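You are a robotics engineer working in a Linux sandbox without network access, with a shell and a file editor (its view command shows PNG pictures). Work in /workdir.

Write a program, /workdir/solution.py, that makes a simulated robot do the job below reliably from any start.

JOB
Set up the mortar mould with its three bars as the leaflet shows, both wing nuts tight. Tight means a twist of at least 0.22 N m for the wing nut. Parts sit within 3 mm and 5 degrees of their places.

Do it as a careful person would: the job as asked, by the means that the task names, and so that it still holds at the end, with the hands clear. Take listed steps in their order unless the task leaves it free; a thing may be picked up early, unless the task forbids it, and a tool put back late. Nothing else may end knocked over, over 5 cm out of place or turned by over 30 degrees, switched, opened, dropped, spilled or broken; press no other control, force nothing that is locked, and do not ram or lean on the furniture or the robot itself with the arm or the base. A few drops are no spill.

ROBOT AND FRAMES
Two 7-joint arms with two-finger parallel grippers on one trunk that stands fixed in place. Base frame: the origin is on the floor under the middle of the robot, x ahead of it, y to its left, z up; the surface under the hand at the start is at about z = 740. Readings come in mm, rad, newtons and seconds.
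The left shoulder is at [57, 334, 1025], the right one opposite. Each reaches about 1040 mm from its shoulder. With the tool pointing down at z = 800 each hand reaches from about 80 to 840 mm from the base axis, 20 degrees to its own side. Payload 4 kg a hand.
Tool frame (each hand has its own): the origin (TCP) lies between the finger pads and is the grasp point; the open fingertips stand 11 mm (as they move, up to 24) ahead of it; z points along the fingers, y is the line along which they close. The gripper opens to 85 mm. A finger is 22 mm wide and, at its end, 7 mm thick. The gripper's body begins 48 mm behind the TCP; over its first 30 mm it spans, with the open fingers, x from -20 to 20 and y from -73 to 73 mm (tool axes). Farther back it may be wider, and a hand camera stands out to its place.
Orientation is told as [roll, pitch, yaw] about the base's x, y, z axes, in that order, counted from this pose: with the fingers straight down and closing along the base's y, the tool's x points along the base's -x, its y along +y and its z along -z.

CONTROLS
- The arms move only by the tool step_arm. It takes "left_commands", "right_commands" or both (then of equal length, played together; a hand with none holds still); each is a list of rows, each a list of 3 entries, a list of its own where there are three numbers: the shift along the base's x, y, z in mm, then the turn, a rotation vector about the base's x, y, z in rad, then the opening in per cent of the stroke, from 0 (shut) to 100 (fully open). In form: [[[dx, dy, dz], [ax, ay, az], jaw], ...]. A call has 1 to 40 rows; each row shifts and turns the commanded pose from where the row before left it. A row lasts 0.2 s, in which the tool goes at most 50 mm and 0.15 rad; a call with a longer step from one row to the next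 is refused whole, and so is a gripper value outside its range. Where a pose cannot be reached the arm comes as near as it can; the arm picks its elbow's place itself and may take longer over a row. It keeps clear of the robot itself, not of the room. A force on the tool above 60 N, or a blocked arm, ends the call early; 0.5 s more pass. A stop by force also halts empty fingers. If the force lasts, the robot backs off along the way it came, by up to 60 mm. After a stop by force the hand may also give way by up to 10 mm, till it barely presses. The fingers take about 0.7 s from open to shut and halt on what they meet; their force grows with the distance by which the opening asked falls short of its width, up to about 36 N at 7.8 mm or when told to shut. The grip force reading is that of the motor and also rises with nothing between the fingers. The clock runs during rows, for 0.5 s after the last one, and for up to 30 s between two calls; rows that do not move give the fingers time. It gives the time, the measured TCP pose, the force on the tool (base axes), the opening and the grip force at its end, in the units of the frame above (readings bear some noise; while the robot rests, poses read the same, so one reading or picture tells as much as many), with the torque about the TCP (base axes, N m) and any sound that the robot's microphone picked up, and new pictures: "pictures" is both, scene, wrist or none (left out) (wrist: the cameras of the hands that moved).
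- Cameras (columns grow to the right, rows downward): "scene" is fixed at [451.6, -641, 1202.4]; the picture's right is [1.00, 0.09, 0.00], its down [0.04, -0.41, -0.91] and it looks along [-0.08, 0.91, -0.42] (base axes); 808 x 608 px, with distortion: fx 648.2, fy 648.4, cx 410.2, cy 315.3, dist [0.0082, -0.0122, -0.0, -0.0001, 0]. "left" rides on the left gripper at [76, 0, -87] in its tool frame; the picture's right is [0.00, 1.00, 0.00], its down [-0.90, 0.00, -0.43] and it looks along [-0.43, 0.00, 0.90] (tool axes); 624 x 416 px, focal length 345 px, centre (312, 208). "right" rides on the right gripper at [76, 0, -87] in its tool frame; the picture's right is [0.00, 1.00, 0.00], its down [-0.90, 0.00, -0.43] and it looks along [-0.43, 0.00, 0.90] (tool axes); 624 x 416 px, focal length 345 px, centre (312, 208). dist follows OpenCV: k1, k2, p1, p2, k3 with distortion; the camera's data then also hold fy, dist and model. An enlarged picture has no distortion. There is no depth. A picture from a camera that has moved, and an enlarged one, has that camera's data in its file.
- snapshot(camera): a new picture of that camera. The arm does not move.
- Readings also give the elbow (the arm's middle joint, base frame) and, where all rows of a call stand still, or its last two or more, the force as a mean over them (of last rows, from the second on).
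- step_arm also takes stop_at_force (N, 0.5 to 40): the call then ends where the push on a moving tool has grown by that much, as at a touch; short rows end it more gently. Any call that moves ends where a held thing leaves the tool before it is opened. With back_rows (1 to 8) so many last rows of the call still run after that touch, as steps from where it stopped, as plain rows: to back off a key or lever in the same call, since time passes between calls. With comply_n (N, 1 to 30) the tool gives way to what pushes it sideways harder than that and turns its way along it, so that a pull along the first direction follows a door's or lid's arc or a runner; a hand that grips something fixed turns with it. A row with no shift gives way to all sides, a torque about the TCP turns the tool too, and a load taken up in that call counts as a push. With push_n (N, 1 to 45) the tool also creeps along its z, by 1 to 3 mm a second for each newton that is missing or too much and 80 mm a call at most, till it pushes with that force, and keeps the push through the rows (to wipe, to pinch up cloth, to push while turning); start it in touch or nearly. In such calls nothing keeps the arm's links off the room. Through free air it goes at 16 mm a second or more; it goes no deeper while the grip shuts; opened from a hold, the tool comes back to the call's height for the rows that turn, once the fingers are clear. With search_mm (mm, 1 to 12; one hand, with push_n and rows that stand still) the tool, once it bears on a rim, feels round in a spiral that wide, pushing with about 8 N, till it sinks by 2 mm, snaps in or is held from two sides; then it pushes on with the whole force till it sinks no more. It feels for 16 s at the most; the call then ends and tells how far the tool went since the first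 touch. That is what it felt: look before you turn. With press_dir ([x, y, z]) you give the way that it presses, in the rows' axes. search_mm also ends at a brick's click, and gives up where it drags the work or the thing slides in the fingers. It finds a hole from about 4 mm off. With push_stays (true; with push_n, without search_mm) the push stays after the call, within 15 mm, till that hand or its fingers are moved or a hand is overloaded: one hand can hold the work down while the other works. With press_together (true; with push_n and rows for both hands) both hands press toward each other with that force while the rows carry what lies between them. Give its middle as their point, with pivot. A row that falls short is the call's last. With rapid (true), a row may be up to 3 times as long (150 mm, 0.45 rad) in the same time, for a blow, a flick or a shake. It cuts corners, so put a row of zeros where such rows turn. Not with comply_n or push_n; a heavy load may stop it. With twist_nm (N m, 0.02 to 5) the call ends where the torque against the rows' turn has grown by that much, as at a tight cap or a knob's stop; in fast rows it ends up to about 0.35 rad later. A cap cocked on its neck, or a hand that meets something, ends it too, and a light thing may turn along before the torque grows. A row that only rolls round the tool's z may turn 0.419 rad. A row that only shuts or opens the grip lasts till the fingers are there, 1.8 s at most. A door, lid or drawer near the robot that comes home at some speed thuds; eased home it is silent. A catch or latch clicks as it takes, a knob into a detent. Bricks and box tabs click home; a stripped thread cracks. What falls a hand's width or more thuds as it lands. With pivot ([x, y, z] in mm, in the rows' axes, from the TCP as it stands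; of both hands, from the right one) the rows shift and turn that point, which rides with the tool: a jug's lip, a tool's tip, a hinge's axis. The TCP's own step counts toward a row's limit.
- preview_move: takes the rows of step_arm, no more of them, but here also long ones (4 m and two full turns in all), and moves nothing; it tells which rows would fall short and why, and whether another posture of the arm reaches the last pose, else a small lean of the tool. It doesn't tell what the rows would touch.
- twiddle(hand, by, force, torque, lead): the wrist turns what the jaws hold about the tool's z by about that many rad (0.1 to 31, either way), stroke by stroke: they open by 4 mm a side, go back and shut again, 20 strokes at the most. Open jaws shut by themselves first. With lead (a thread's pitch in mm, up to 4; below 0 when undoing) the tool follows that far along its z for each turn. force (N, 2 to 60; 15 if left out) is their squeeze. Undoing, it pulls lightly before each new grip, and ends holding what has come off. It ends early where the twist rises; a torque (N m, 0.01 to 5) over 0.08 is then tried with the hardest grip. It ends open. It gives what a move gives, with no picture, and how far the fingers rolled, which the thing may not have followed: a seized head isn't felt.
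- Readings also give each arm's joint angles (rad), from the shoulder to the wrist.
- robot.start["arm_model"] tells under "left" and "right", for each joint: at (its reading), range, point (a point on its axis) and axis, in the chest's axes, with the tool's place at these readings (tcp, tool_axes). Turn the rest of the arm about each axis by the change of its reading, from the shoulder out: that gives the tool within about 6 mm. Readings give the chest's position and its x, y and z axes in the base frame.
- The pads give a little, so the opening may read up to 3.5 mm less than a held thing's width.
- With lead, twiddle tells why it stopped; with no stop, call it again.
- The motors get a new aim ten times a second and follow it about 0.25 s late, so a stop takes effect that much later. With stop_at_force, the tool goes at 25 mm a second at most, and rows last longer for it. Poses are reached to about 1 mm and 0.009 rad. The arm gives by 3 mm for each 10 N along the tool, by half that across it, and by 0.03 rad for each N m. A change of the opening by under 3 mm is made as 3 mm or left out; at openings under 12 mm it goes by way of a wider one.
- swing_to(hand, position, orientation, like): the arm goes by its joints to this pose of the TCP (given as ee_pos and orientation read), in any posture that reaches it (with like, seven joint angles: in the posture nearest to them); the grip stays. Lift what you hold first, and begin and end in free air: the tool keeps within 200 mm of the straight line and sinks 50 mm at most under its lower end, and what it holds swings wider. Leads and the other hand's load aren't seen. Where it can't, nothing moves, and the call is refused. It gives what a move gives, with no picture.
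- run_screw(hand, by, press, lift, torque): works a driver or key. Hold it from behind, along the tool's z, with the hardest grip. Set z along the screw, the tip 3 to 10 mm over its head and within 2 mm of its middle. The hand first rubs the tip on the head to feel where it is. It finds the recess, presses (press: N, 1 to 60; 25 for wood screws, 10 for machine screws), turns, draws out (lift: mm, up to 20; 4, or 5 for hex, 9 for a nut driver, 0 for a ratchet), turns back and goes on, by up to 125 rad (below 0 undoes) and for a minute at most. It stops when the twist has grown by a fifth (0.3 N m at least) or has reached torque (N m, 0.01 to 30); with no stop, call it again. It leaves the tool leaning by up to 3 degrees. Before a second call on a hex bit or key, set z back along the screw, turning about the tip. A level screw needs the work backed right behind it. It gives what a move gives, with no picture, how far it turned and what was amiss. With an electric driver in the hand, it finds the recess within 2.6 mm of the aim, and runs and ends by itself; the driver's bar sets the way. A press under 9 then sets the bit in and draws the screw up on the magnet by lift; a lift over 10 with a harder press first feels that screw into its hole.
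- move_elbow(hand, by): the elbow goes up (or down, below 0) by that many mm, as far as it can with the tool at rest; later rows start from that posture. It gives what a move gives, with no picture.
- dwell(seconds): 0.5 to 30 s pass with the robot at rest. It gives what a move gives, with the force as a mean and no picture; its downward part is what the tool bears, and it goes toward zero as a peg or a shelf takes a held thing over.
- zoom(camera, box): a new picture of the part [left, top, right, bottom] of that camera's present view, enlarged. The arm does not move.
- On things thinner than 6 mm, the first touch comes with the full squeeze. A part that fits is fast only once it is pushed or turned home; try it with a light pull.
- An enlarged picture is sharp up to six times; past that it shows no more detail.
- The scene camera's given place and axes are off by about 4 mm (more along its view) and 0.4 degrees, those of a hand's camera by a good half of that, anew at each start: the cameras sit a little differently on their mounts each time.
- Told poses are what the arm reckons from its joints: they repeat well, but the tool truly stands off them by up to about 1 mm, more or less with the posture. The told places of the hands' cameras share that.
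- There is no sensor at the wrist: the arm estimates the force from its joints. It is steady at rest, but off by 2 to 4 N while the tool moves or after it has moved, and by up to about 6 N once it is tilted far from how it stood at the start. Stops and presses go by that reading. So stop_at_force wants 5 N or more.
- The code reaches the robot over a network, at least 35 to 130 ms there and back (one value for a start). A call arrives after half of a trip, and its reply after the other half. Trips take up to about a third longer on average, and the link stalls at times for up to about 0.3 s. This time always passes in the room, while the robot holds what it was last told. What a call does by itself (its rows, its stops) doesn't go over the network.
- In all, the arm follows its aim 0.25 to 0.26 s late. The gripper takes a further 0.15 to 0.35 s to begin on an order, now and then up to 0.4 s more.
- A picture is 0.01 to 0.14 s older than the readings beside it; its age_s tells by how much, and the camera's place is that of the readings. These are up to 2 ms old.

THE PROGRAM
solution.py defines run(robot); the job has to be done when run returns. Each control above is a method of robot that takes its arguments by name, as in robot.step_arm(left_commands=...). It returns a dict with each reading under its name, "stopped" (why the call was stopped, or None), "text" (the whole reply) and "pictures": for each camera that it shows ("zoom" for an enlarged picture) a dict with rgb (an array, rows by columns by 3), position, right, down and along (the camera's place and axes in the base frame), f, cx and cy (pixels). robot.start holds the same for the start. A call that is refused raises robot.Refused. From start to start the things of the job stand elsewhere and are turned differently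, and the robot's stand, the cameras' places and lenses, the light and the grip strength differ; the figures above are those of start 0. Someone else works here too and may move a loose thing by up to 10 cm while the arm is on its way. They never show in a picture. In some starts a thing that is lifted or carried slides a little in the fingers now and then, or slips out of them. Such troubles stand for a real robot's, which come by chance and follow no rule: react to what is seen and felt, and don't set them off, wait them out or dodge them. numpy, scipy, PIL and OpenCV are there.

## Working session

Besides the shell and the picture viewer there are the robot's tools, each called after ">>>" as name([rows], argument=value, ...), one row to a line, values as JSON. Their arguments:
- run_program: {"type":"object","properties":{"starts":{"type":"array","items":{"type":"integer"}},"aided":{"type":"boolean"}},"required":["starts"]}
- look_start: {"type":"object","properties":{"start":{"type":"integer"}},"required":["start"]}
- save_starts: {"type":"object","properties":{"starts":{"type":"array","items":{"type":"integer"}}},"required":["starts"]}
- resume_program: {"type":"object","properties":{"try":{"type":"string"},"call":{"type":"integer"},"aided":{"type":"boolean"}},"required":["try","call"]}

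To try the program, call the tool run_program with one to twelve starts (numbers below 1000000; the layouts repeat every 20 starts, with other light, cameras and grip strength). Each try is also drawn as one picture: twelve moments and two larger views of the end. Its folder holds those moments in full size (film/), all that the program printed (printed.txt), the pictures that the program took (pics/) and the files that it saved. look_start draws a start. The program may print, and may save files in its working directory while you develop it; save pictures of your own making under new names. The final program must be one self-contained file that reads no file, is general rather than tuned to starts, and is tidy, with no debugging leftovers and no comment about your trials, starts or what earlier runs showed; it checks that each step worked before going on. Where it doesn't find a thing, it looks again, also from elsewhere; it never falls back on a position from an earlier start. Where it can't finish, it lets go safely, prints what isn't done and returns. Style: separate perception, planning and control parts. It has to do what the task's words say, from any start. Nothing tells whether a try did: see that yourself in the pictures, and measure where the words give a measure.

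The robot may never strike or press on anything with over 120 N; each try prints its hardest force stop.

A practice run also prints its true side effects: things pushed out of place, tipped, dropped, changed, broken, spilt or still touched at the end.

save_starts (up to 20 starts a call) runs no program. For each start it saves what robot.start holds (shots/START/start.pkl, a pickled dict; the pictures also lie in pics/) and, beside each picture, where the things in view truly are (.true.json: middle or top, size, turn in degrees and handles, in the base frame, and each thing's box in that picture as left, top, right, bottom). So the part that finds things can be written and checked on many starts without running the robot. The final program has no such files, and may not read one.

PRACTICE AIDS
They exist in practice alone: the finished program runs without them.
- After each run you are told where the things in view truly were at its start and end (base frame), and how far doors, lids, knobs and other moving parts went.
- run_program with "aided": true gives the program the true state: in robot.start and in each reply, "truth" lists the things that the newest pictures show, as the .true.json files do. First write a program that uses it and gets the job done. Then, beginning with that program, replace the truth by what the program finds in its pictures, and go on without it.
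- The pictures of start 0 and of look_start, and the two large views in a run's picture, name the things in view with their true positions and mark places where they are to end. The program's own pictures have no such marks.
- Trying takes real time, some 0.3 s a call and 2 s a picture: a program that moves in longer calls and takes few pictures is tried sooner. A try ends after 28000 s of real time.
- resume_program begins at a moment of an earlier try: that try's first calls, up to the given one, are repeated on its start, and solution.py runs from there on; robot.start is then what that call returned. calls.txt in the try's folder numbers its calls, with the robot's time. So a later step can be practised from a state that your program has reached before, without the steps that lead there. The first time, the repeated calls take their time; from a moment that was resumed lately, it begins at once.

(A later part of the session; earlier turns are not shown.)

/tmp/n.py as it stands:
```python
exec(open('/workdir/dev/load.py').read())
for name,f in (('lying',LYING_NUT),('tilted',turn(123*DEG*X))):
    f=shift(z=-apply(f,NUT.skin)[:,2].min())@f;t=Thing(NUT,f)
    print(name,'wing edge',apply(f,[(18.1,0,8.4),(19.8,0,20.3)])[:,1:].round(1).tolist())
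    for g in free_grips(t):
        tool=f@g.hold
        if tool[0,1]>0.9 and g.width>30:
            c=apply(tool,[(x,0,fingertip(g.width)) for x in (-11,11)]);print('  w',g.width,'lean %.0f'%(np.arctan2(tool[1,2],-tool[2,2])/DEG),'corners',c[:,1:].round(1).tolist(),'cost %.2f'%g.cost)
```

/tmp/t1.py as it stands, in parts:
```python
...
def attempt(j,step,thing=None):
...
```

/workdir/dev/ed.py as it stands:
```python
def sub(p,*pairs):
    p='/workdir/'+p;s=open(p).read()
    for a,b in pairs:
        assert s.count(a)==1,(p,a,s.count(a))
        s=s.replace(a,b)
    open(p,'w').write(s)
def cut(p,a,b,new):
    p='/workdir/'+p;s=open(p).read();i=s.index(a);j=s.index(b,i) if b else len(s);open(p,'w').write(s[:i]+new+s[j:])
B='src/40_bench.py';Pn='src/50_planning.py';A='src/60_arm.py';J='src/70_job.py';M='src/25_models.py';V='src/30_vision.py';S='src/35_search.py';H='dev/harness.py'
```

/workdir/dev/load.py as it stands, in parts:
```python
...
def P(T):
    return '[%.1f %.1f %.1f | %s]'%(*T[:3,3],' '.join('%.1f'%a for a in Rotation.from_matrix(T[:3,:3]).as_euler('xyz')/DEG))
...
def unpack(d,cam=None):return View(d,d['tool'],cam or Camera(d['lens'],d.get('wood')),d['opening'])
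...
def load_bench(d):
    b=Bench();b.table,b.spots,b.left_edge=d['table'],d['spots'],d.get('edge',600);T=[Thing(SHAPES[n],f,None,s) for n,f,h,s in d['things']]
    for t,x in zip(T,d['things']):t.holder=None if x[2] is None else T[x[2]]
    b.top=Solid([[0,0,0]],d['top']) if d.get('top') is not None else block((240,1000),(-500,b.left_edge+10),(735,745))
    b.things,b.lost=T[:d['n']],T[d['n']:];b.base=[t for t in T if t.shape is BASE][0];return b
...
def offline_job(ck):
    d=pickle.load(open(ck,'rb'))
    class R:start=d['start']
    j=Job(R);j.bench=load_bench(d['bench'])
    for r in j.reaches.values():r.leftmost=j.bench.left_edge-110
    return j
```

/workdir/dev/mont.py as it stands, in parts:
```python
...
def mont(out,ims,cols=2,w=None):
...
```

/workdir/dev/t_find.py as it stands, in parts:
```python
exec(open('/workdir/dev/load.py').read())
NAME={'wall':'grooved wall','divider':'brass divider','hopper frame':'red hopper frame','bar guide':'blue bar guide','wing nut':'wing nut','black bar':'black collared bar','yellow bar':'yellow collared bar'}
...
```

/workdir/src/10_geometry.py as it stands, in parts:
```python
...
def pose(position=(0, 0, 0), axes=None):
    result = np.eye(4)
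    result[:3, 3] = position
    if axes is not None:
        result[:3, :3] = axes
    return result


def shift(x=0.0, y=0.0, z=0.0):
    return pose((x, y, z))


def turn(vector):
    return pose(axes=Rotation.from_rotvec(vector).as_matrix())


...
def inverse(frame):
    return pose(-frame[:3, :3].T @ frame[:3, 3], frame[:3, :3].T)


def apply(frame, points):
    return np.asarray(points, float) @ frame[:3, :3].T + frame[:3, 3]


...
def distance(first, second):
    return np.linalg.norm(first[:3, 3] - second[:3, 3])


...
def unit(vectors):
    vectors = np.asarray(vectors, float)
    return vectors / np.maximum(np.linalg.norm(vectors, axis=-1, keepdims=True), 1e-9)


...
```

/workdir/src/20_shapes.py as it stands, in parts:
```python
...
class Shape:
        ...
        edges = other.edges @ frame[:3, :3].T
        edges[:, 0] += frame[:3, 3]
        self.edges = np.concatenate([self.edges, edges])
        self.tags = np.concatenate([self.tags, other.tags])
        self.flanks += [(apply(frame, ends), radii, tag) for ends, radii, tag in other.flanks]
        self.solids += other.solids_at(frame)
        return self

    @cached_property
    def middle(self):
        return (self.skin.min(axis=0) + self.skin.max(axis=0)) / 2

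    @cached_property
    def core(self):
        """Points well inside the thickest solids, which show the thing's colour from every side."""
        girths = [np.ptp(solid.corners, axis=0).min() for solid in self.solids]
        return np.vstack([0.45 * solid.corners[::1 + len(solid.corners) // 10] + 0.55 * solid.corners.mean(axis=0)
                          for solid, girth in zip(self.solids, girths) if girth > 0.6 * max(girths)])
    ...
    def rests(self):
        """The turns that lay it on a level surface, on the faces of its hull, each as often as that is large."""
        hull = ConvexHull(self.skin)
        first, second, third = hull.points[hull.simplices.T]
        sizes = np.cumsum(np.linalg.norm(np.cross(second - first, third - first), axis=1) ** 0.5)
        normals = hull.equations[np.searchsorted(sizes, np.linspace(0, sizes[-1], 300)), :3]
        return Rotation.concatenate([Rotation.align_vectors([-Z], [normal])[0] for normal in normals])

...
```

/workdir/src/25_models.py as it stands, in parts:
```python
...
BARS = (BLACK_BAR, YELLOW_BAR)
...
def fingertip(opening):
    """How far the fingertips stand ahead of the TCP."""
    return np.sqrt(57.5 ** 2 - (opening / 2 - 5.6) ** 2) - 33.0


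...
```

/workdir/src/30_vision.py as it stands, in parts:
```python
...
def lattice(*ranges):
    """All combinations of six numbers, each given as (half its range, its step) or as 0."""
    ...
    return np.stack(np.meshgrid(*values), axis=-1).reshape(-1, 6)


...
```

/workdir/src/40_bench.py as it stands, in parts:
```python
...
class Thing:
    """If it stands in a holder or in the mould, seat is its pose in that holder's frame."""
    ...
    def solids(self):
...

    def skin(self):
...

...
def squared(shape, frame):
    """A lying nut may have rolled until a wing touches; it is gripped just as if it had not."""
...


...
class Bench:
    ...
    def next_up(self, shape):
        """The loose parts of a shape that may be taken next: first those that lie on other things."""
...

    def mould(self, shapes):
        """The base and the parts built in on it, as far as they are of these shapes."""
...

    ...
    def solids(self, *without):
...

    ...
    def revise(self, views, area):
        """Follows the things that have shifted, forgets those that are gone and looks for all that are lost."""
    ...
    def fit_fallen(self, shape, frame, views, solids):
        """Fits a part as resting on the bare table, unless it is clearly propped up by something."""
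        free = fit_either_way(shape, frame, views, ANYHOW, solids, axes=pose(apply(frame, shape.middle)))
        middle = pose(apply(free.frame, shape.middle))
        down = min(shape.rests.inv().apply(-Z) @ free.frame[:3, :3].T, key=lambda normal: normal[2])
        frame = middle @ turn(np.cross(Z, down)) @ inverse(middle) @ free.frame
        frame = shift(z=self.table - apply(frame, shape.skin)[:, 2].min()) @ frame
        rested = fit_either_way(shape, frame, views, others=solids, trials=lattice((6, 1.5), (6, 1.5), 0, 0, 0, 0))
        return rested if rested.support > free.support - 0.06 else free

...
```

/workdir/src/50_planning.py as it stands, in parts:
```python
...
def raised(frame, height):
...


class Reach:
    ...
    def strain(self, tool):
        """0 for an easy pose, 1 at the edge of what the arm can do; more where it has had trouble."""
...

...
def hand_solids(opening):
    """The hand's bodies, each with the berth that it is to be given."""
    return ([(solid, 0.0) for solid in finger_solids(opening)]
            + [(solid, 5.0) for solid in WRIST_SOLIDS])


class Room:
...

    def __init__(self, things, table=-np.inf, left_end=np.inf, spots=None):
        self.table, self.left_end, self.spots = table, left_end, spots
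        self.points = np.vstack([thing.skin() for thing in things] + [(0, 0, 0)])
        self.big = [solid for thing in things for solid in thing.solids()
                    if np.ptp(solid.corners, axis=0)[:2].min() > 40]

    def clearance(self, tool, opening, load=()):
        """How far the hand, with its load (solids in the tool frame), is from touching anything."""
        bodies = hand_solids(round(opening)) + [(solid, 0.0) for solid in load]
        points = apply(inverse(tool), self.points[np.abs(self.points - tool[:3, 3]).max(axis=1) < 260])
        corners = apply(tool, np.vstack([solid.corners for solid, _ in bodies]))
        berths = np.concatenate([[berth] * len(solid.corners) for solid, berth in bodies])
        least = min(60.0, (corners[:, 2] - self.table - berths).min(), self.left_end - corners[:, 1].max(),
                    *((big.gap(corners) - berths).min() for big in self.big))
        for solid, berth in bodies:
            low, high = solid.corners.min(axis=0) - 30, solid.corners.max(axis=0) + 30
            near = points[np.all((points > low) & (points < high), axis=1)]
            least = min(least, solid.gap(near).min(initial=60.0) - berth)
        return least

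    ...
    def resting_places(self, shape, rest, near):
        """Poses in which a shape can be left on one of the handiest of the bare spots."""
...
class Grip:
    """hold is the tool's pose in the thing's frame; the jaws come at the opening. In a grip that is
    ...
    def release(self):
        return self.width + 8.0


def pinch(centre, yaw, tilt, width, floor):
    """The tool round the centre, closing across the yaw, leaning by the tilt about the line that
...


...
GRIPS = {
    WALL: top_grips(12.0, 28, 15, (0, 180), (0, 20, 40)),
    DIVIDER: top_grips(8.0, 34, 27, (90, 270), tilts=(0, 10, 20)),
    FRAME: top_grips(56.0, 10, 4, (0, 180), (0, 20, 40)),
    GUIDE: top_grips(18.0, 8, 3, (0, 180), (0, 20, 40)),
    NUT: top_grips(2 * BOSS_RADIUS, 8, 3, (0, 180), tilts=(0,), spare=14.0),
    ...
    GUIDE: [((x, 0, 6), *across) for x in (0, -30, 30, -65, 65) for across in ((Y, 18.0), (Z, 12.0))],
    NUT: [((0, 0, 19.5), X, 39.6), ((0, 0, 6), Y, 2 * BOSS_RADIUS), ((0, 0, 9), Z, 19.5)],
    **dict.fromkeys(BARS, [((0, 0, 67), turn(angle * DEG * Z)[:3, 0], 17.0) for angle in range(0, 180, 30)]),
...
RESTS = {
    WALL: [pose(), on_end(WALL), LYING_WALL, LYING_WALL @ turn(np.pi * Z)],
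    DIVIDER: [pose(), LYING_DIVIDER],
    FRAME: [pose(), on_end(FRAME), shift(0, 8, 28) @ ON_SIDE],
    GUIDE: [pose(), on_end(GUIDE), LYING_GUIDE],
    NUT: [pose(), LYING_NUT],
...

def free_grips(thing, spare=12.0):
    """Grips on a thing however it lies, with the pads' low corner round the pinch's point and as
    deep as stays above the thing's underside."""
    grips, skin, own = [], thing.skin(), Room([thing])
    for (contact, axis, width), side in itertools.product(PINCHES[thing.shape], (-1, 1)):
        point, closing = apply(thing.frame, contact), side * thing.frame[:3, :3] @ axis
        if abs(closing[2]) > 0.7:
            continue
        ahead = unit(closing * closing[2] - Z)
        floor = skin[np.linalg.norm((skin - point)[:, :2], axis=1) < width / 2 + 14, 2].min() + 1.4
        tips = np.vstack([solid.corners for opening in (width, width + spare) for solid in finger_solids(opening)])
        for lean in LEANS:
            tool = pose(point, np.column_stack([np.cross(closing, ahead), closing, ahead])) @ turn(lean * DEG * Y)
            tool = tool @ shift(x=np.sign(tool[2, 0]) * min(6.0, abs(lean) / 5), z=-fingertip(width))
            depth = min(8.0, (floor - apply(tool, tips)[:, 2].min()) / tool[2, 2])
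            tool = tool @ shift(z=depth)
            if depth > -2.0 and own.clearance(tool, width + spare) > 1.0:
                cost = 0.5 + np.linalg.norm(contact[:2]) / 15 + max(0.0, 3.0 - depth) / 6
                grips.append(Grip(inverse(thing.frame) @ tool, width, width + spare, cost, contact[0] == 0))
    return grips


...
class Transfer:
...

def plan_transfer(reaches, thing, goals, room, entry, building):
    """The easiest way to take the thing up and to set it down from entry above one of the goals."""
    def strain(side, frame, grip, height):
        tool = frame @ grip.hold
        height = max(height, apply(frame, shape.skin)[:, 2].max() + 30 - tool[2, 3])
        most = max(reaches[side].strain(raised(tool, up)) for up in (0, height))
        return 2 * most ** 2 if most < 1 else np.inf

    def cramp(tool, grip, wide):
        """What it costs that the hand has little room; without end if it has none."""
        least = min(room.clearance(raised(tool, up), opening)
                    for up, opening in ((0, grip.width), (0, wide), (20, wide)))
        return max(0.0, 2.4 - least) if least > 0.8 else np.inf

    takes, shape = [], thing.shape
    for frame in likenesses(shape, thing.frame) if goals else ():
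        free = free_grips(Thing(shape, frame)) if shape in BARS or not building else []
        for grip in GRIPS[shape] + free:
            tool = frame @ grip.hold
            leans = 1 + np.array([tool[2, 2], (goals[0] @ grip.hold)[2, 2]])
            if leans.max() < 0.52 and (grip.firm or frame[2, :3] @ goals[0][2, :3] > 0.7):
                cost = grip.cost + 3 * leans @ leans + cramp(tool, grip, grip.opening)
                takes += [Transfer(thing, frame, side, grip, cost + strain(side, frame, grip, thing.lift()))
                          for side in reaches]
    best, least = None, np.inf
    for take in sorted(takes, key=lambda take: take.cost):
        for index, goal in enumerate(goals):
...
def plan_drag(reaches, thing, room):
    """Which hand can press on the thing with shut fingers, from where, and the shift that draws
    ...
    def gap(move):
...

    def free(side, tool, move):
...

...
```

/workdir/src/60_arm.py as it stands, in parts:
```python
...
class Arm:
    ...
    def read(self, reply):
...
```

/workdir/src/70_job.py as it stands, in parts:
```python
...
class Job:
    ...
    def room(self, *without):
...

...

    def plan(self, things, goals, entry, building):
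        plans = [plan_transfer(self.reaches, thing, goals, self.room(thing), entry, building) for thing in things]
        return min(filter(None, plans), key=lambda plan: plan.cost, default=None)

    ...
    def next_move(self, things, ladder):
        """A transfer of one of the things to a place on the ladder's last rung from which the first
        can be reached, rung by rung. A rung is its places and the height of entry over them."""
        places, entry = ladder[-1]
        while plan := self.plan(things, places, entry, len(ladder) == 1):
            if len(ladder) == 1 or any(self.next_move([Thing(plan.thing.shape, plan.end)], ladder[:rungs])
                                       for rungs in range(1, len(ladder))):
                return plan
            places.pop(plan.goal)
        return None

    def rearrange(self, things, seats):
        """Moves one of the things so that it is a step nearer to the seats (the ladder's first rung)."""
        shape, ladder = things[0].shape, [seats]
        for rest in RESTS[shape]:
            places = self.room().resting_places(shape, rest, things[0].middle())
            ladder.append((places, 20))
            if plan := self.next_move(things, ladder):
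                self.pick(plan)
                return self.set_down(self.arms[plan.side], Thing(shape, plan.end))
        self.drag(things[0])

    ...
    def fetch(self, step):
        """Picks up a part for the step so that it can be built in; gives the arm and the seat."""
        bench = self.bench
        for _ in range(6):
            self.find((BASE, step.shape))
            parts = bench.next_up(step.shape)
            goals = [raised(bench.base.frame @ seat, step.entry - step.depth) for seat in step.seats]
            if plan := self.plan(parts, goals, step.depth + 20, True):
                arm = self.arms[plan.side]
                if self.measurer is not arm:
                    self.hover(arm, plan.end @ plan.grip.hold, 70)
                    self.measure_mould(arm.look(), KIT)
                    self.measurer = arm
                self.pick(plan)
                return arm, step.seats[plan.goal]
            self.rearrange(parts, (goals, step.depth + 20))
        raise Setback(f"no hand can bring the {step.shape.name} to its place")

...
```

View /tmp/a.png

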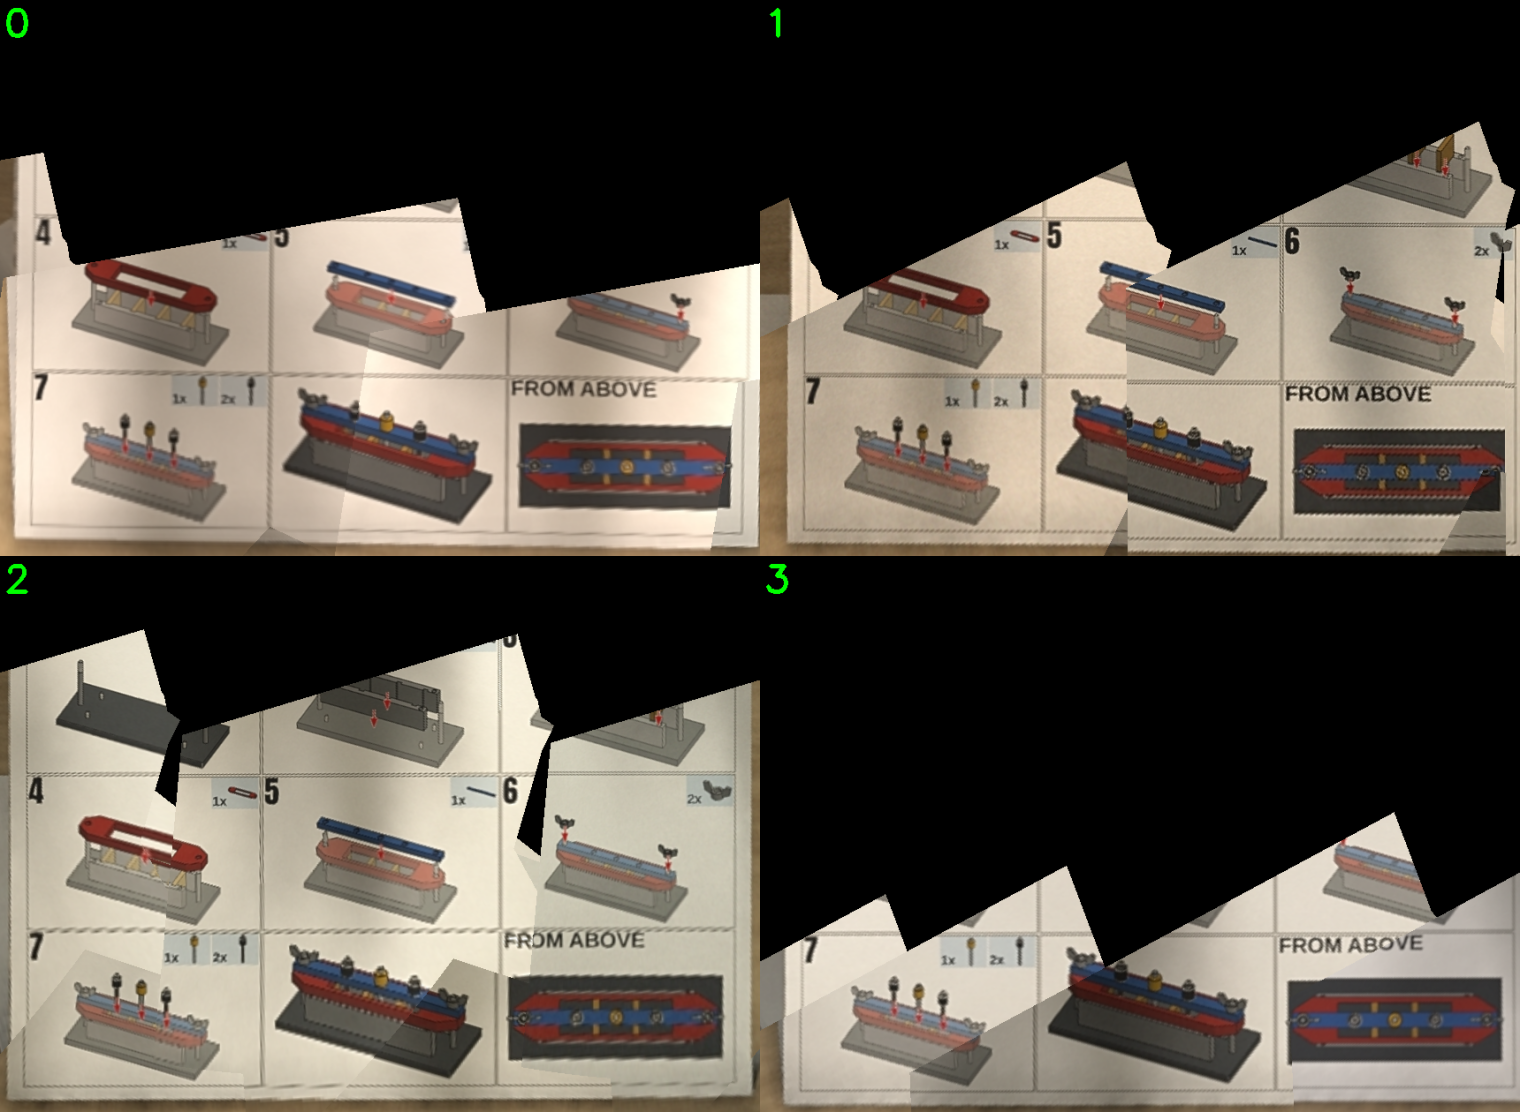

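```bash
cd /workdir && python3 - <<'E'
exec(open('/workdir/dev/load.py').read())
S=pickle.load(open('/tmp/leaf.pkl','rb'));ims=[]
for k in sorted(S)[4:]:
    im=S[k][420:610,290:850].copy();cv2.putText(im,str(k),(5,180),0,1.4,(0,255,0),3);ims.append(im)
mont('/tmp/a.png',ims,4,380)
E
ls -d runs/*start17; ls runs/*start17/pics | head -20
```

```text
runs/009_start17
000_left.json
000_left.png
000_right.json
000_right.png
000_scene.json
000_scene.png
004_right.json
004_right.png
006_right.json
006_right.png
009_right.json
009_right.png
011_right.json
011_right.png
015_left.json
015_left.png
017_left.json
017_left.png
020_left.json
020_left.png
```

View /tmp/a.png

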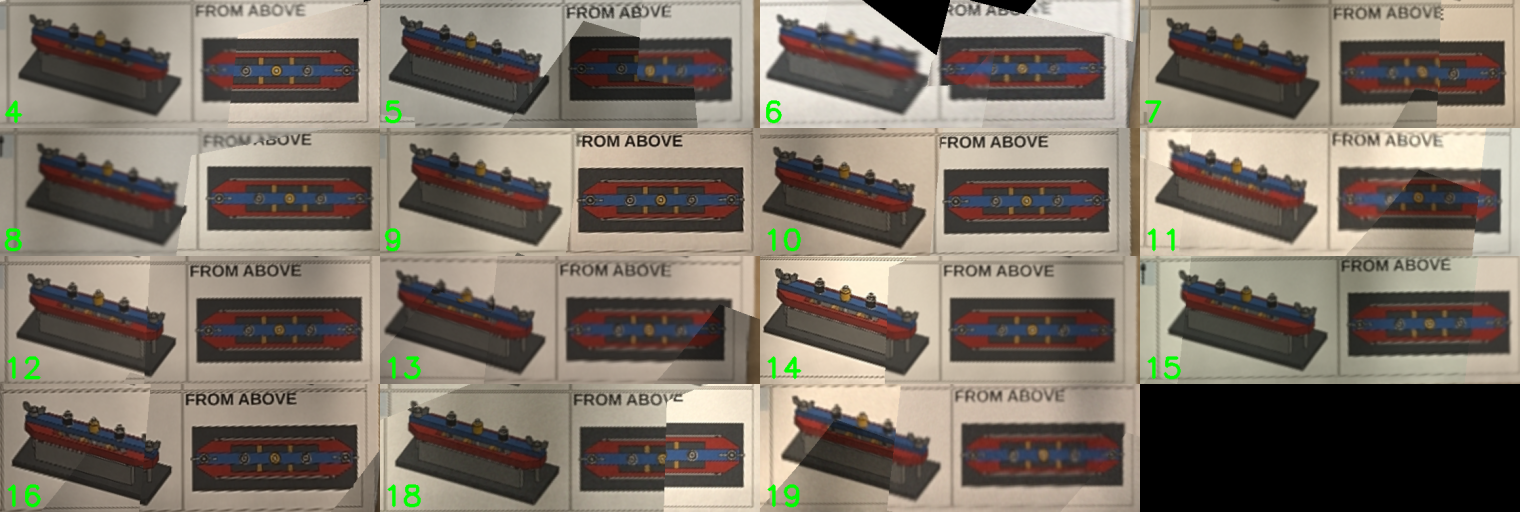

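```bash
cd /workdir && python3 - <<'E'
exec(open('dev/ed.py').read())
sub('src/20_shapes.py',('''    @cached_property
    def sketch(self):''','''    def laid(self, frame):
        """The pose, tipped onto the nearest face of its hull, which is put at height 0 under the origin."""
        down = min(self.rests.inv().apply(-Z) @ frame[:3, :3].T, key=lambda normal: normal[2])
        frame = turn(unit(np.cross(Z, down)) * np.arccos(min(-down[2], 1.0))) @ frame
        return shift(*-apply(frame, self.middle)[:2], -apply(frame, self.skin)[:, 2].min()) @ frame

    @cached_property
    def sketch(self):'''))
cut(B,'''        middle = pose(apply(free.frame, shape.middle))
''','''        rested = fit_either''','''        frame = shift(*apply(free.frame, shape.middle)[:2], self.table) @ shape.laid(free.frame)
''')
sub(Pn,('''    """The hand's bodies, each with the berth that it is to be given."""
''','''    """The hand's bodies, each with the berth that it is to be given."""
'''),
('''        berths = np.concatenate([[berth] * len(solid.corners) for solid, berth in bodies])
''','''        berths = np.concatenate([[berth - self.BRUSH] * len(solid.corners) for solid, berth in bodies])
'''),
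('''    def __init__(self, things, table=-np.inf''','''    BRUSH = 1.2  # Fingertips may come this much nearer to a level top than to an edge.

    def __init__(self, things, table=-np.inf'''),
('''< width / 2 + 14, 2].min() + 1.4''','''< width / 2 + 14, 2].min() + 0.2'''),
('''depth = min(8.0, (floor''','''depth = min(10.0, (floor'''),
('NUT: [((0, 0, 19.5), X, 39.6)','NUT: [((0, 0, 18), X, 39.6)'),
('''def free_grips(thing, spare=12.0):''','''def building_grips(thing):
    """Grips that leave room for the fingers when the part is in the mould."""
    return GRIPS[thing.shape] + (free_grips(thing) if thing.shape in BARS else [])


def any_grips(thing):
    return GRIPS[thing.shape] + free_grips(thing)


def scant_grips(thing):
    """Grips for a tight corner: the jaws open less, and the pads take less of the thing."""
    grips = []
    for grip, across, back in itertools.product(any_grips(thing), (0, -7, 7), (0, 5, 10)):
        hold = grip.hold @ shift(x=across, z=-back)
        bites = []
        for side in (-1, 1):
            pad = lattice((10, 2.5), 0, (8, 2), 0, 0, 0)[:, :3] + (0, side * (grip.width / 2 - 2), fingertip(grip.width) - 9)
            bites.append(sum(np.sum(solid.gap(apply(hold, pad)) < 0) for solid in thing.shape.solids))
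        if min(bites) >= 4:
            grips.append(Grip(hold, grip.width, grip.width + 6, grip.cost + 8 / min(bites), False))
    return grips


def free_grips(thing, spare=12.0):'''),
('''def plan_transfer(reaches, thing, goals, room, entry, building):
    """The easiest way to take the thing up and to set it down from entry above one of the goals."""''',
'''def plan_transfer(reaches, thing, room, goals, entry, grips_on):
    """The easiest way to take the thing up and to set it down from entry above one of the goals."""'''),
('''        free = free_grips(Thing(shape, frame)) if shape in BARS or not building else []
        for grip in GRIPS[shape] + free:
''','''        for grip in grips_on(Thing(shape, frame)):
'''),
('return self.width + 8.0','return min(self.opening, self.width + 8.0)'))
sub(J,('''    def plan(self, things, goals, entry, building):
        plans = [plan_transfer(self.reaches, thing, goals, self.room(thing), entry, building) for thing in things]
''','''    def plan(self, things, rung):
        plans = [plan_transfer(self.reaches, thing, self.room(thing), *rung) for thing in things]
'''),
('''A rung is its places and the height of entry over them."""
        places, entry = ladder[-1]
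        while plan := self.plan(things, places, entry, len(ladder) == 1):
''','''A rung is its places, the height of entry and the grips to use."""
        while plan := self.plan(things, ladder[-1]):
'''),
('''            places.pop(plan.goal)
''','''            ladder[-1][0].pop(plan.goal)
'''),
('''        for rest in RESTS[shape]:
            places = self.room().resting_places(shape, rest, things[0].middle())
            ladder.append((places, 20))
''','''        as_it_lies = squared(shape, shape.laid(things[0].frame))
        for rest, grips_on in [*((rest, any_grips) for rest in RESTS[shape]), (as_it_lies, scant_grips)]:
            ladder.append((self.room().resting_places(shape, rest, things[0].middle()), 20, grips_on))
'''),
('''            if plan := self.plan(parts, goals, step.depth + 20, True):
''','''            seats = (goals, step.depth + 20, building_grips)
            if plan := self.plan(parts, seats):
'''),
('self.rearrange(parts, (goals, step.depth + 20))','self.rearrange(parts, seats)'))
E
python3 /tmp/n.py; grep -n "plan" dev/harness.py | cut -c1-220; cat /tmp/t1.py; sed -n '/^def offline_job/,$p' dev/load.py
```

```text
lying wing edge [[2.2, 8.4], [-9.7, 8.4]]
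  w 39.6 lean 0 corners [[-18.4, 0.2], [3.6, 0.2]] cost 0.50
  w 39.6 lean -15 corners [[-22.6, 5.9], [-1.3, 0.2]] cost 0.50
  w 39.6 lean 15 corners [[-13.5, 0.2], [7.8, 5.9]] cost 0.50
  w 39.6 lean -30 corners [[-25.4, 11.2], [-6.4, 0.2]] cost 0.50
  w 39.6 lean 30 corners [[-8.4, 0.2], [10.6, 11.2]] cost 0.50
  w 39.6 lean -40 corners [[-24.6, 14.3], [-7.8, 0.2]] cost 0.50
  w 39.6 lean 40 corners [[-7.0, 0.2], [9.8, 14.3]] cost 0.50
  w 39.6 lean -45 corners [[-24.1, 15.8], [-8.5, 0.2]] cost 0.50
  w 39.6 lean 45 corners [[-6.3, 0.2], [9.3, 15.8]] cost 0.50
  w 39.6 lean -50 corners [[-23.5, 17.1], [-9.4, 0.2]] cost 0.50
  w 39.6 lean 50 corners [[-5.4, 0.2], [8.7, 17.1]] cost 0.50
  w 39.6 lean -58 corners [[-22.7, 18.9], [-11.1, 0.2]] cost 0.50
  w 39.6 lean 58 corners [[-3.7, 0.2], [7.9, 18.9]] cost 0.50
tilted wing edge [[-7.0, 8.7], [-17.0, 2.3]]
  w 39.6 lean -0 corners [[-26.1, 0.2], [-4.1, 0.2]] cost 0.50
  w 39.6 lean -15 corners [[-28.9, 5.9], [-7.7, 0.2]] cost 0.79
  w 39.6 lean 15 corners [[-22.5, 0.2], [-1.2, 5.9]] cost 0.79
  w 39.6 lean -30 corners [[-30.3, 11.2], [-11.2, 0.2]] cost 0.85
  w 39.6 lean 30 corners [[-19.0, 0.2], [0.1, 11.2]] cost 0.85
  w 39.6 lean -40 corners [[-28.2, 14.3], [-11.3, 0.2]] cost 0.98
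  w 39.6 lean 40 corners [[-18.9, 0.2], [-2.0, 14.3]] cost 0.98
  w 39.6 lean -45 corners [[-26.9, 15.8], [-11.3, 0.2]] cost 1.05
  w 39.6 lean 45 corners [[-18.9, 0.2], [-3.3, 15.8]] cost 1.05
  w 39.6 lean -50 corners [[-25.4, 17.1], [-11.3, 0.2]] cost 1.14
  w 39.6 lean 50 corners [[-18.9, 0.2], [-4.8, 17.1]] cost 1.14
  w 39.6 lean -58 corners [[-22.6, 18.9], [-10.9, 0.2]] cost 1.29
  w 39.6 lean 58 corners [[-19.2, 0.2], [-7.6, 18.9]] cost 1.29
30:            pickle.dump(dict(call=STATE['calls'],view={**pack(views[0]),'rgb':None,'png':cv2.imencode('.png',views[0].rgb.astype(np.uint8))[1]},shape=shape.name,frame=frame,result=f.frame,others=[(s.corners.astype('f4
53:wrap_method(Job,'plan',None,lambda o,j,*a:log('plan %.1fs'%STATE['dt'],*((o.thing,o.side,o.cost,o.grip,o.goal) if o else ('none',a[0]))))
exec(open('/workdir/dev/load.py').read())
def attempt(j,step,thing=None):
    b=j.bench;goals=[raised(b.base.frame@x,step.entry-step.depth) for x in step.seats]
    for k in range(4):
        t=time.time();parts=[thing] if thing else b.loose(step.shape);p=j.plan(parts,goals,step.depth+20,True)
        if p:print(' build',p.side,'%.2f'%p.cost,P(p.frame@p.grip.hold),'%.1fs'%(time.time()-t));return
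        ladder=[(goals,step.depth+20)]
        for rest in RESTS[step.shape]:
            places=j.room().resting_places(step.shape,rest,parts[0].middle());ladder.append((places,20))
            if p:=j.next_move(parts,ladder):break
        if p:print(' move',len(ladder)-1,p.side,'%.2f'%p.cost,p.grip.width,P(p.frame@p.grip.hold),P(places[p.goal]@p.grip.hold),'%.1fs'%(time.time()-t));b.put(p.thing,places[p.goal]);continue
        d=plan_drag(j.reaches,parts[0],j.room(parts[0]));print(' drag',d and (d[0],P(d[1]),d[2]),'%.1fs'%(time.time()-t))
        if not d:return
        b.put(parts[0],pose(d[2])@parts[0].frame)
import warnings;warnings.simplefilter('ignore')
print('nut');attempt(offline_job('runs/024_start10/ck_9.pkl'),STEPS[9])
print('divider');attempt(offline_job('runs/024_start9/ck_5.pkl'),STEPS[5])
print('wall');attempt(offline_job('runs/022_start0/ck_1.pkl'),STEPS[1])
print('guide');j=offline_job('runs/022_start1/ck_7.pkl');g=j.bench.loose(GUIDE)[0];g.frame=level(473,77,740,-92*DEG);attempt(j,STEPS[7])
print('guide side');j=offline_job('runs/022_start1/ck_7.pkl');g=j.bench.loose(GUIDE)[0];g.frame=g.frame@LYING_GUIDE;attempt(j,STEPS[7])
print('frame side');j=offline_job('runs/022_start1/ck_6.pkl');g=j.bench.loose(FRAME)[0];g.frame=g.frame@shift(0,8,28)@ON_SIDE;attempt(j,STEPS[6])
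print('bar');j=offline_job('runs/024_start11/ck_12.pkl');g=j.bench.loose(YELLOW_BAR)[0];j.bench.put(g,level(500,-10,740,1)@LYING_BAR);attempt(j,STEPS[11])
print('rolled nut');j=offline_job('runs/025_start8/ck_8.pkl');g=j.bench.loose(NUT)[0];j.bench.put(g,level(420,100,740,1)@LYING_NUT@turn(20*DEG*Z));attempt(j,STEPS[8],g)
print('nut 8');attempt(offline_job('runs/025_start8/ck_8.pkl'),STEPS[8])
print('nut 1');attempt(offline_job('runs/025_start1/ck_9.pkl'),STEPS[9])
print('nut 18');j=offline_job('runs/028_start18/ck_8.pkl')
for n in j.bench.loose(NUT):n.frame=j.bench.settled(NUT,n.frame)
attempt(j,STEPS[8])
print('nut 19');j=offline_job('runs/028_start19/ck_9.pkl')
for n in j.bench.loose(NUT):n.frame=j.bench.settled(NUT,n.frame)
attempt(j,STEPS[9])
print('wall 16');attempt(offline_job('runs/028_start16/ck_1.pkl'),STEPS[1])
def offline_job(ck):
    d=pickle.load(open(ck,'rb'))
    class R:start=d['start']
    j=Job(R);j.bench=load_bench(d['bench'])
    for r in j.reaches.values():r.leftmost=j.bench.left_edge-110
    return j
```

```bash
cd /workdir && python3 - <<'E'
s=open('/tmp/t1.py').read()
i=s.index('def attempt');j=s.index('import warnings')
new='''def attempt(j,step,thing=None):
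    b=j.bench;goals=[raised(b.base.frame@x,step.entry-step.depth) for x in step.seats];out={}
    j.pick=lambda p:out.update(p=p);j.set_down=lambda a,g:None;j.drag=lambda t:out.update(p=None)
    for k in range(5):
        t=time.time();parts=[thing] if thing else b.next_up(step.shape);seats=(goals,step.depth+20,building_grips);p=j.plan(parts,seats)
        if p:print(' build',p.side,'%.2f'%p.cost,P(p.frame@p.grip.hold),'%.1fs'%(time.time()-t));return
        j.rearrange(parts,seats);p=out['p']
        if p:print(' move',p.side,'%.2f'%p.cost,p.grip.width,p.grip.opening,P(p.frame@p.grip.hold),'->',P(p.end),'%.1fs'%(time.time()-t));b.put(p.thing,p.end);continue
        d=plan_drag(j.reaches,parts[0],j.room(parts[0]));print(' drag',d and (d[0],P(d[1]),d[2].round()),'%.1fs'%(time.time()-t))
        if not d:return
        b.put(parts[0],pose(d[2])@parts[0].frame)
def case(a,k):
    r,n=a.split(':');d=pickle.load(open(f'/workdir/runs/{r}/revise{n}.pkl','rb'));j=offline_job(f'runs/{r}/ck_0.pkl');b=j.bench=load_bench(d['bench']);l=b.lost[0]
    for x in j.reaches.values():x.leftmost=b.left_edge-110
    b.revise([unpack(v) for v in d['views']],d['area']);print(a,l.name,P(l.frame),l in b.things);attempt(j,STEPS[k],l)
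'''
open('/workdir/dev/t_plan.py','w').write(s[:i]+new+'import warnings;warnings.simplefilter("ignore")\n')
open('/tmp/t1.py','w').write("exec(open('/workdir/dev/t_plan.py').read())\n"+s[j:])
E
(python3 /tmp/t1.py > /tmp/t1.txt 2>&1 &) ; python3 -c "
exec(open('/workdir/dev/t_plan.py').read())
case('029_start3:4',4);case('029_start2:19',9);case('029_start5:4',8);case('028_start14:6',3)" 2>&1 | tail -22; cat /tmp/t1.txt | cut -c1-130
```

```text
029_start3:4 divider [524.8 122.7 775.0 | -89.9 17.5 12.5] True
 drag None 10.1s
029_start2:19 wing nut [478.2 48.4 764.0 | 124.4 0.0 167.3] True
 drag None 4.4s
029_start5:4 wing nut [402.1 -14.7 752.9 | 121.7 0.0 -52.1] True
 move left 1.75 39.6 51.6 [387.9 -25.8 765.0 | 180.0 15.0 -142.1] -> [320.8 -125.3 748.4 | 90.0 0.0 120.0] 0.7s
 move left 2.05 39.6 51.6 [343.6 -112.1 763.2 | -180.0 -50.0 -150.0] -> [600.0 -240.0 740.0 | 0.0 0.0 0.0] 0.3s
 build right 0.00 [600.0 -240.0 767.4 | 180.0 0.0 -0.0] 0.0s
028_start14:6 divider [577.1 11.7 793.8 | -138.1 90.0 44.1] True
 move right 1.39 46.7 52.7 [551.1 10.7 816.8 | 180.0 0.0 -177.8] -> [410.0 150.8 743.9 | 177.8 90.0 0.0] 3.0s
 move right 2.41 46.7 58.7 [375.0 149.4 763.9 | -180.0 40.0 -177.8] -> [510.0 210.0 740.0 | 0.0 0.0 0.0] 0.3s
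 build left 0.00 [510.0 210.0 791.5 | 180.0 0.0 -90.0] 0.1s
nut
 move left 2.40 39.6 51.6 [663.7 152.7 762.9 | -180.0 0.0 -22.2] -> [410.8 -35.3 748.4 | 90.0 0.0 120.0] 5.8s
 move left 2.01 39.6 51.6 [433.6 -22.1 763.2 | -180.0 -50.0 -150.0] -> [360.0 -150.0 740.0 | 0.0 0.0 90.0] 0.7s
 build left 0.00 [360.0 -150.0 767.4 | 180.0 0.0 -90.0] 0.0s
divider
 move left 2.26 46.7 58.7 [380.0 -0.9 762.1 | 180.0 0.0 -98.4] -> [582.7 110.0 743.9 | -30.0 90.0 0.0] 1.6s
 move left 2.46 46.7 58.7 [585.1 111.4 763.3 | 180.0 -45.0 30.0] -> [330.0 360.0 740.0 | 0.0 0.0 0.0] 0.4s
 build left 1.04 [330.0 356.6 793.0 | 180.0 10.0 -90.0] 0.0s
wall
 move left 2.25 40.0 52.0 [476.6 558.8 764.4 | 180.0 40.0 -95.2] -> [467.3 -40.0 834.0 | -150.0 90.0 0.0] 0.5s
 build right 2.53 [431.2 -19.1 861.9 | 180.0 60.0 150.0] 0.1s
guide
 drag ('left', '[473.0 77.0 776.2 | 180.0 0.0 180.0]', array([-61.,  51.,   0.])) 8.0s
 build right 0.01 [411.7 128.4 767.4 | 180.0 0.0 88.0] 0.3s
guide side
 move left 1.97 12.0 24.0 [386.8 104.1 766.3 | 180.0 -40.0 -104.5] -> [444.8 327.0 862.0 | -30.0 90.0 0.0] 0.5s
 build right 3.06 [429.5 318.2 874.5 | -180.0 60.0 -150.0] 0.1s
frame side
 move left 2.65 16.0 28.0 [607.9 390.1 807.0 | 180.0 -45.0 75.1] -> [443.1 326.0 862.0 | -30.0 90.0 0.0] 0.5s
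 build right 3.16 [433.7 320.6 871.7 | -180.0 60.0 -150.0] 0.1s
bar
 build left 2.10 [515.2 13.7 766.9 | 180.0 30.0 57.3] 0.1s
rolled nut
 move left 2.41 19.5 31.5 [416.8 97.9 766.4 | -180.0 30.0 -122.7] -> [504.7 9.2 748.4 | 90.0 0.0 30.0] 2.8s
 move right 2.01 39.6 51.6 [517.9 -13.6 763.2 | 180.0 -50.0 120.0] -> [450.0 -390.0 740.0 | 0.0 0.0 180.0] 0.7s
 build right 1.64 [450.0 -390.0 767.4 | 180.0 0.0 -0.0] 0.0s
nut 8
 move right 1.93 39.6 51.6 [521.9 -151.5 763.3 | 180.0 -50.0 98.8] -> [510.0 0.0 740.0 | 0.0 0.0 30.0] 1.2s
 build right 1.23 [510.0 0.0 767.4 | 180.0 0.0 30.0] 0.0s
nut 1
 move left 3.29 39.6 51.6 [457.0 -330.2 763.2 | 180.0 -50.0 -7.5] -> [330.0 150.0 740.0 | 0.0 0.0 150.0] 0.4s
 build left 1.21 [330.0 150.0 767.4 | 180.0 0.0 -30.0] 0.0s
nut 18
 move left 2.50 39.6 51.6 [422.4 1.2 763.2 | -180.0 -50.0 -96.8] -> [390.0 -120.0 740.0 | 0.0 0.0 90.0] 1.5s
 build left 0.00 [390.0 -120.0 767.4 | 180.0 0.0 -90.0] 0.0s
nut 19
 move right 2.40 39.6 51.6 [598.9 -238.8 762.9 | 180.0 0.0 -25.4] -> [534.7 -410.8 748.4 | 90.0 0.0 30.0] 9.9s
 move right 2.56 39.6 51.6 [547.9 -433.6 763.2 | 180.0 -50.0 120.0] -> [450.0 -90.0 740.0 | 0.0 0.0 60.0] 7.0s
 build left 0.00 [450.0 -90.0 767.4 | -180.0 0.0 -120.0] 0.0s
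wall 16
 build right 3.51 [409.1 -258.8 841.9 | 180.0 60.0 -120.0] 0.1s
```

```bash
cd /workdir && cat > /tmp/t2.py <<'E'
exec(open('/workdir/dev/t_plan.py').read())
for a,f in (('029_start3:4',(524.8,122.7,775.0,-89.9,17.5,12.5)),('029_start2:19',(478.2,48.4,764.0,124.4,0.0,167.3))):
    r,n=a.split(':');d=pickle.load(open(f'/workdir/runs/{r}/revise{n}.pkl','rb'));j=offline_job(f'runs/{r}/ck_0.pkl');b=j.bench=load_bench(d['bench']);l=b.lost[0]
    b.put(l,pose(f[:3],Rotation.from_euler('xyz',f[3:],degrees=True).as_matrix()));room=j.room(l);I=inverse(b.base.frame)
    print(a,'in base',P(I@l.frame),apply(I,l.skin()).min(0).round(1),apply(I,l.skin()).max(0).round(1),[(t.name,t.seat[:2,3].tolist()) for t in b.mould((DIVIDER,))])
    R=[]
    for g in scant_grips(l):
        tool=l.frame@g.hold;c=min(room.clearance(raised(tool,u),o) for u,o in ((0,g.width),(0,g.opening),(20,g.opening)))
        R.append((c,g.width,P(I@tool),round(g.cost,1),[round(x.strain(tool),2) for x in j.reaches.values()]))
    R.sort(key=lambda r:-r[0]);print(len(R))
    for r in R[:7]:print('  %.1f'%r[0],*r[1:])
E
python3 /tmp/t2.py | sed 's/np.float64//g'
```

```text
029_start3:4 in base [-59.3 -8.4 35.0 | -89.9 17.5 -93.9] [-60.  -21.8  11.6] [-18.8   2.3  58.5] [('divider', [-72.0, 0.0])]
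1216
  -2.3 7.7 [-26.4 -22.7 73.2 | 149.2 -54.0 -158.2] 2.5 [0.0, (2.96)]
  -2.5 7.7 [-50.7 -21.5 74.8 | 153.9 46.9 156.3] 2.7 [(1.44), 0.0]
  -2.5 7.7 [-50.7 -21.5 74.8 | -153.9 -46.9 -23.7] 2.7 [(1.44), 0.0]
  -2.5 7.7 [-29.9 -23.0 74.8 | 153.9 -46.9 -164.2] 2.7 [0.0, (2.8)]
  -2.6 7.7 [-48.4 -21.9 75.6 | 156.0 42.4 159.3] 2.7 [(1.09), (0.11)]
  -2.6 7.7 [-48.4 -21.9 75.6 | -156.0 -42.4 -20.7] 2.7 [(1.09), (0.11)]
  -2.6 7.7 [-32.2 -23.0 75.6 | 156.0 -42.4 -167.2] 2.7 [0.0, (2.68)]
029_start2:19 in base [-107.0 -33.4 24.5 | 124.3 -0.1 106.2] [-112.   -49.1   10.8] [-84.3  -9.3  31.3] [('divider', [-72.0, 0.0]), ('divider', [-24.0, 0.0]), ('divider', [24.0, 0.0]), ('divider', [72.0, 0.0])]
78
  -3.1 39.6 [-117.2 -36.4 29.0 | -179.8 -58.1 16.1] 3.3 [(0.29), (0.81)]
  -3.9 39.6 [-113.7 -35.3 35.0 | -179.8 -58.1 16.1] 3.3 [(0.25), (0.83)]
  -4.4 39.6 [-113.1 -35.2 26.4 | -179.8 -58.1 16.1] 2.3 [(0.26), (0.81)]
  -4.7 39.6 [-110.0 -34.3 37.2 | -179.9 -50.1 16.1] 3.1 [(0.15), (0.68)]
  -4.7 39.6 [-110.0 -34.3 37.2 | 179.9 50.1 -163.9] 3.1 [0.0, (0.18)]
  -4.8 39.6 [-110.5 -34.4 34.8 | -179.9 -40.1 16.1] 2.6 [(0.14), (0.71)]
  -4.8 39.6 [-110.5 -34.4 34.8 | 179.9 40.1 -163.9] 2.6 [0.0, (0.71)]
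```

```bash
cd /workdir && python3 - <<'E'
exec(open('dev/ed.py').read())
cut(Pn,'def scant_grips','def free_grips','''def scant_grips(thing):
    """Grips for a tight corner: the jaws open less, and the pads take less of the thing."""
    def bite(hold, width):
        pad = lattice((10, 2), 0, (8, 2), 0, 0, 0)[:, :3] + (fingertip(width) - 9) * Z
        return min(sum(np.sum(solid.gap(apply(hold, pad + side * (width / 2 - 2) * Y)) < 0)
                       for solid in thing.shape.solids) for side in (-1, 1))

    grips = []
    for grip, across, back in itertools.product(any_grips(thing), (0, -7, 7), range(0, 28, 3)):
        hold = grip.hold @ shift(x=across, z=-back)
        if 5 <= (taken := bite(hold, grip.width)) <= (30 if back else np.inf):
            grips.append(Grip(hold, grip.width, grip.width + 6, grip.cost + 8 / taken, False))
    return grips


''')
E
cat >> /tmp/t2.py <<'E'
    def gap(move):return min(solid.gap(room.points - move).min() for solid in l.solids())
    moves = [length * turn(angle * DEG * Z)[:3, 0] for length in (40,) for angle in range(0, 360, 20)]
    print('gap0 %.1f'%gap(0),[((I[:3,:3]@m)[:2].round().tolist(),round(float(min(gap(p*m) for p in (.1,.3,.6,1))),1),int(np.linalg.norm(room.spots-l.middle()-m,axis=1).min())) for m in moves if min(gap(p*m) for p in (.1,.3,.6,1))>-2.1])
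E
python3 /tmp/t2.py | sed 's/np.float64//g'
```

```text
029_start3:4 in base [-59.3 -8.4 35.0 | -89.9 17.5 -93.9] [-60.  -21.8  11.6] [-18.8   2.3  58.5] [('divider', [-72.0, 0.0])]
1408
  2.7 39.8 [-39.6 -11.5 77.4 | -179.9 -0.0 -94.0] 2.5 [0.0, (0.4)]
  2.7 39.8 [-39.6 -11.5 77.4 | 179.9 0.0 86.0] 2.5 [0.0, (0.4)]
  2.7 39.8 [-40.1 -18.5 77.4 | -179.9 -0.0 -94.0] 2.5 [0.0, (0.47)]
  2.7 39.8 [-40.1 -18.5 77.4 | 179.9 0.0 86.0] 2.5 [0.0, (0.47)]
  0.9 39.8 [-40.5 -25.1 77.2 | -179.9 40.0 -93.9] 2.5 [(0.55), (2.5)]
  0.9 39.8 [-40.5 -25.1 77.2 | 179.9 -40.0 86.1] 2.5 [(0.55), (2.5)]
  0.7 39.8 [-39.1 -4.6 74.4 | -179.9 -0.0 -94.0] 2.5 [0.0, (0.33)]
gap0 0.1 [([39.0, 9.0], 0.5, 145)]
029_start2:19 in base [-107.0 -33.4 24.5 | 124.3 -0.1 106.2] [-112.   -49.1   10.8] [-84.3  -9.3  31.3] [('divider', [-72.0, 0.0]), ('divider', [-24.0, 0.0]), ('divider', [24.0, 0.0]), ('divider', [72.0, 0.0])]
106
  -4.1 39.6 [-115.6 -35.9 28.0 | -179.8 -58.1 16.1] 2.6 [(0.28), (0.81)]
  -4.2 39.6 [-112.9 -35.1 30.6 | -179.9 -50.1 16.1] 2.5 [(0.15), (0.72)]
  -4.4 39.6 [-113.1 -35.2 26.4 | -179.8 -58.1 16.1] 2.3 [(0.26), (0.81)]
  -4.4 39.6 [-112.0 -34.9 33.9 | -179.8 -58.1 16.1] 2.9 [(0.24), (0.83)]
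  -4.7 39.6 [-111.1 -34.6 32.0 | -179.9 -45.1 16.1] 2.4 [(0.15), (0.54)]
  -4.7 39.6 [-111.1 -34.6 32.0 | 179.9 45.1 -163.9] 2.4 [0.0, (0.44)]
  -5.0 39.6 [-108.5 -33.8 35.9 | -179.9 -50.1 16.1] 2.5 [(0.15), (0.69)]
gap0 -0.2 [([19.0, -35.0], -1.5, 38), ([30.0, -26.0], -1.9, 49), ([8.0, 39.0], -1.8, 98), ([-19.0, 35.0], -1.5, 89), ([-30.0, 26.0], -0.7, 75), ([-37.0, 14.0], 0.9, 63), ([-40.0, 1.0], -0.8, 56), ([-38.0, -13.0], 0.3, 51), ([-31.0, -25.0], -0.4, 51), ([-21.0, -34.0], 0.0, 44), ([-8.0, -39.0], 0.3, 34), ([6.0, -40.0], -0.7, 31)]
```

```bash
cd /workdir && cat > /tmp/t3.py <<'E'
exec(open('/workdir/dev/t_plan.py').read())
for a,f in (('029_start2:19',(478.2,48.4,764.0,124.4,0.0,167.3)),):
    r,n=a.split(':');d=pickle.load(open(f'/workdir/runs/{r}/revise{n}.pkl','rb'));j=offline_job(f'runs/{r}/ck_0.pkl');b=j.bench=load_bench(d['bench']);l=b.lost[0]
    b.put(l,pose(f[:3],Rotation.from_euler('xyz',f[3:],degrees=True).as_matrix()));room=j.room(l);I=inverse(b.base.frame);skin=l.skin()
    for c in [(0,0,6),(0,0,18),(13,0,12),(-13,0,12)]:
        point=apply(l.frame,c);near=np.linalg.norm((skin-point)[:,:2],axis=1);top=skin[near<near.min()+10,2].max()
        print(c,apply(I,point).round(),round(top-740),[(lean,round(float(max(min(room.clearance(raised(pinch(point,y*DEG,lean*DEG,0,top),u),0) for u in(0,20)) for y in range(0,360,30))),1)) for lean in (0,20,35)])
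    print([(t.name,P(I@t.frame)) for t in b.things if distance(t.frame,l.frame)<120])
E
python3 /tmp/t3.py
```

```text
(0, 0, 6) [-102.  -32.   21.] 31 [(0, -5.4), (20, -0.2), (35, 6.2)]
(0, 0, 18) [-93. -29.  14.] 31 [(0, -5.6), (20, -3.1), (35, 4.3)]
(13, 0, 12) [-101.  -18.   18.] 31 [(0, -6.1), (20, -5.6), (35, -0.5)]
(-13, 0, 12) [-94. -43.  18.] 31 [(0, 0.1), (20, 6.0), (35, 11.7)]
[('hopper frame', '[0.0 0.0 52.0 | 0.0 0.0 0.0]'), ('divider', '[-72.0 0.0 12.0 | 0.0 0.0 0.0]'), ('divider', '[-24.0 0.0 12.0 | 0.0 0.0 0.0]'), ('mould base', '[0.0 0.0 0.0 | 0.0 0.0 0.0]'), ('wall', '[0.0 -26.0 12.0 | 0.0 0.0 0.0]'), ('wing nut', '[-109.8 -0.0 87.0 | 0.1 -0.0 30.7]'), ('wing nut', '[-107.0 -33.4 24.5 | 124.3 -0.1 106.2]')]
```

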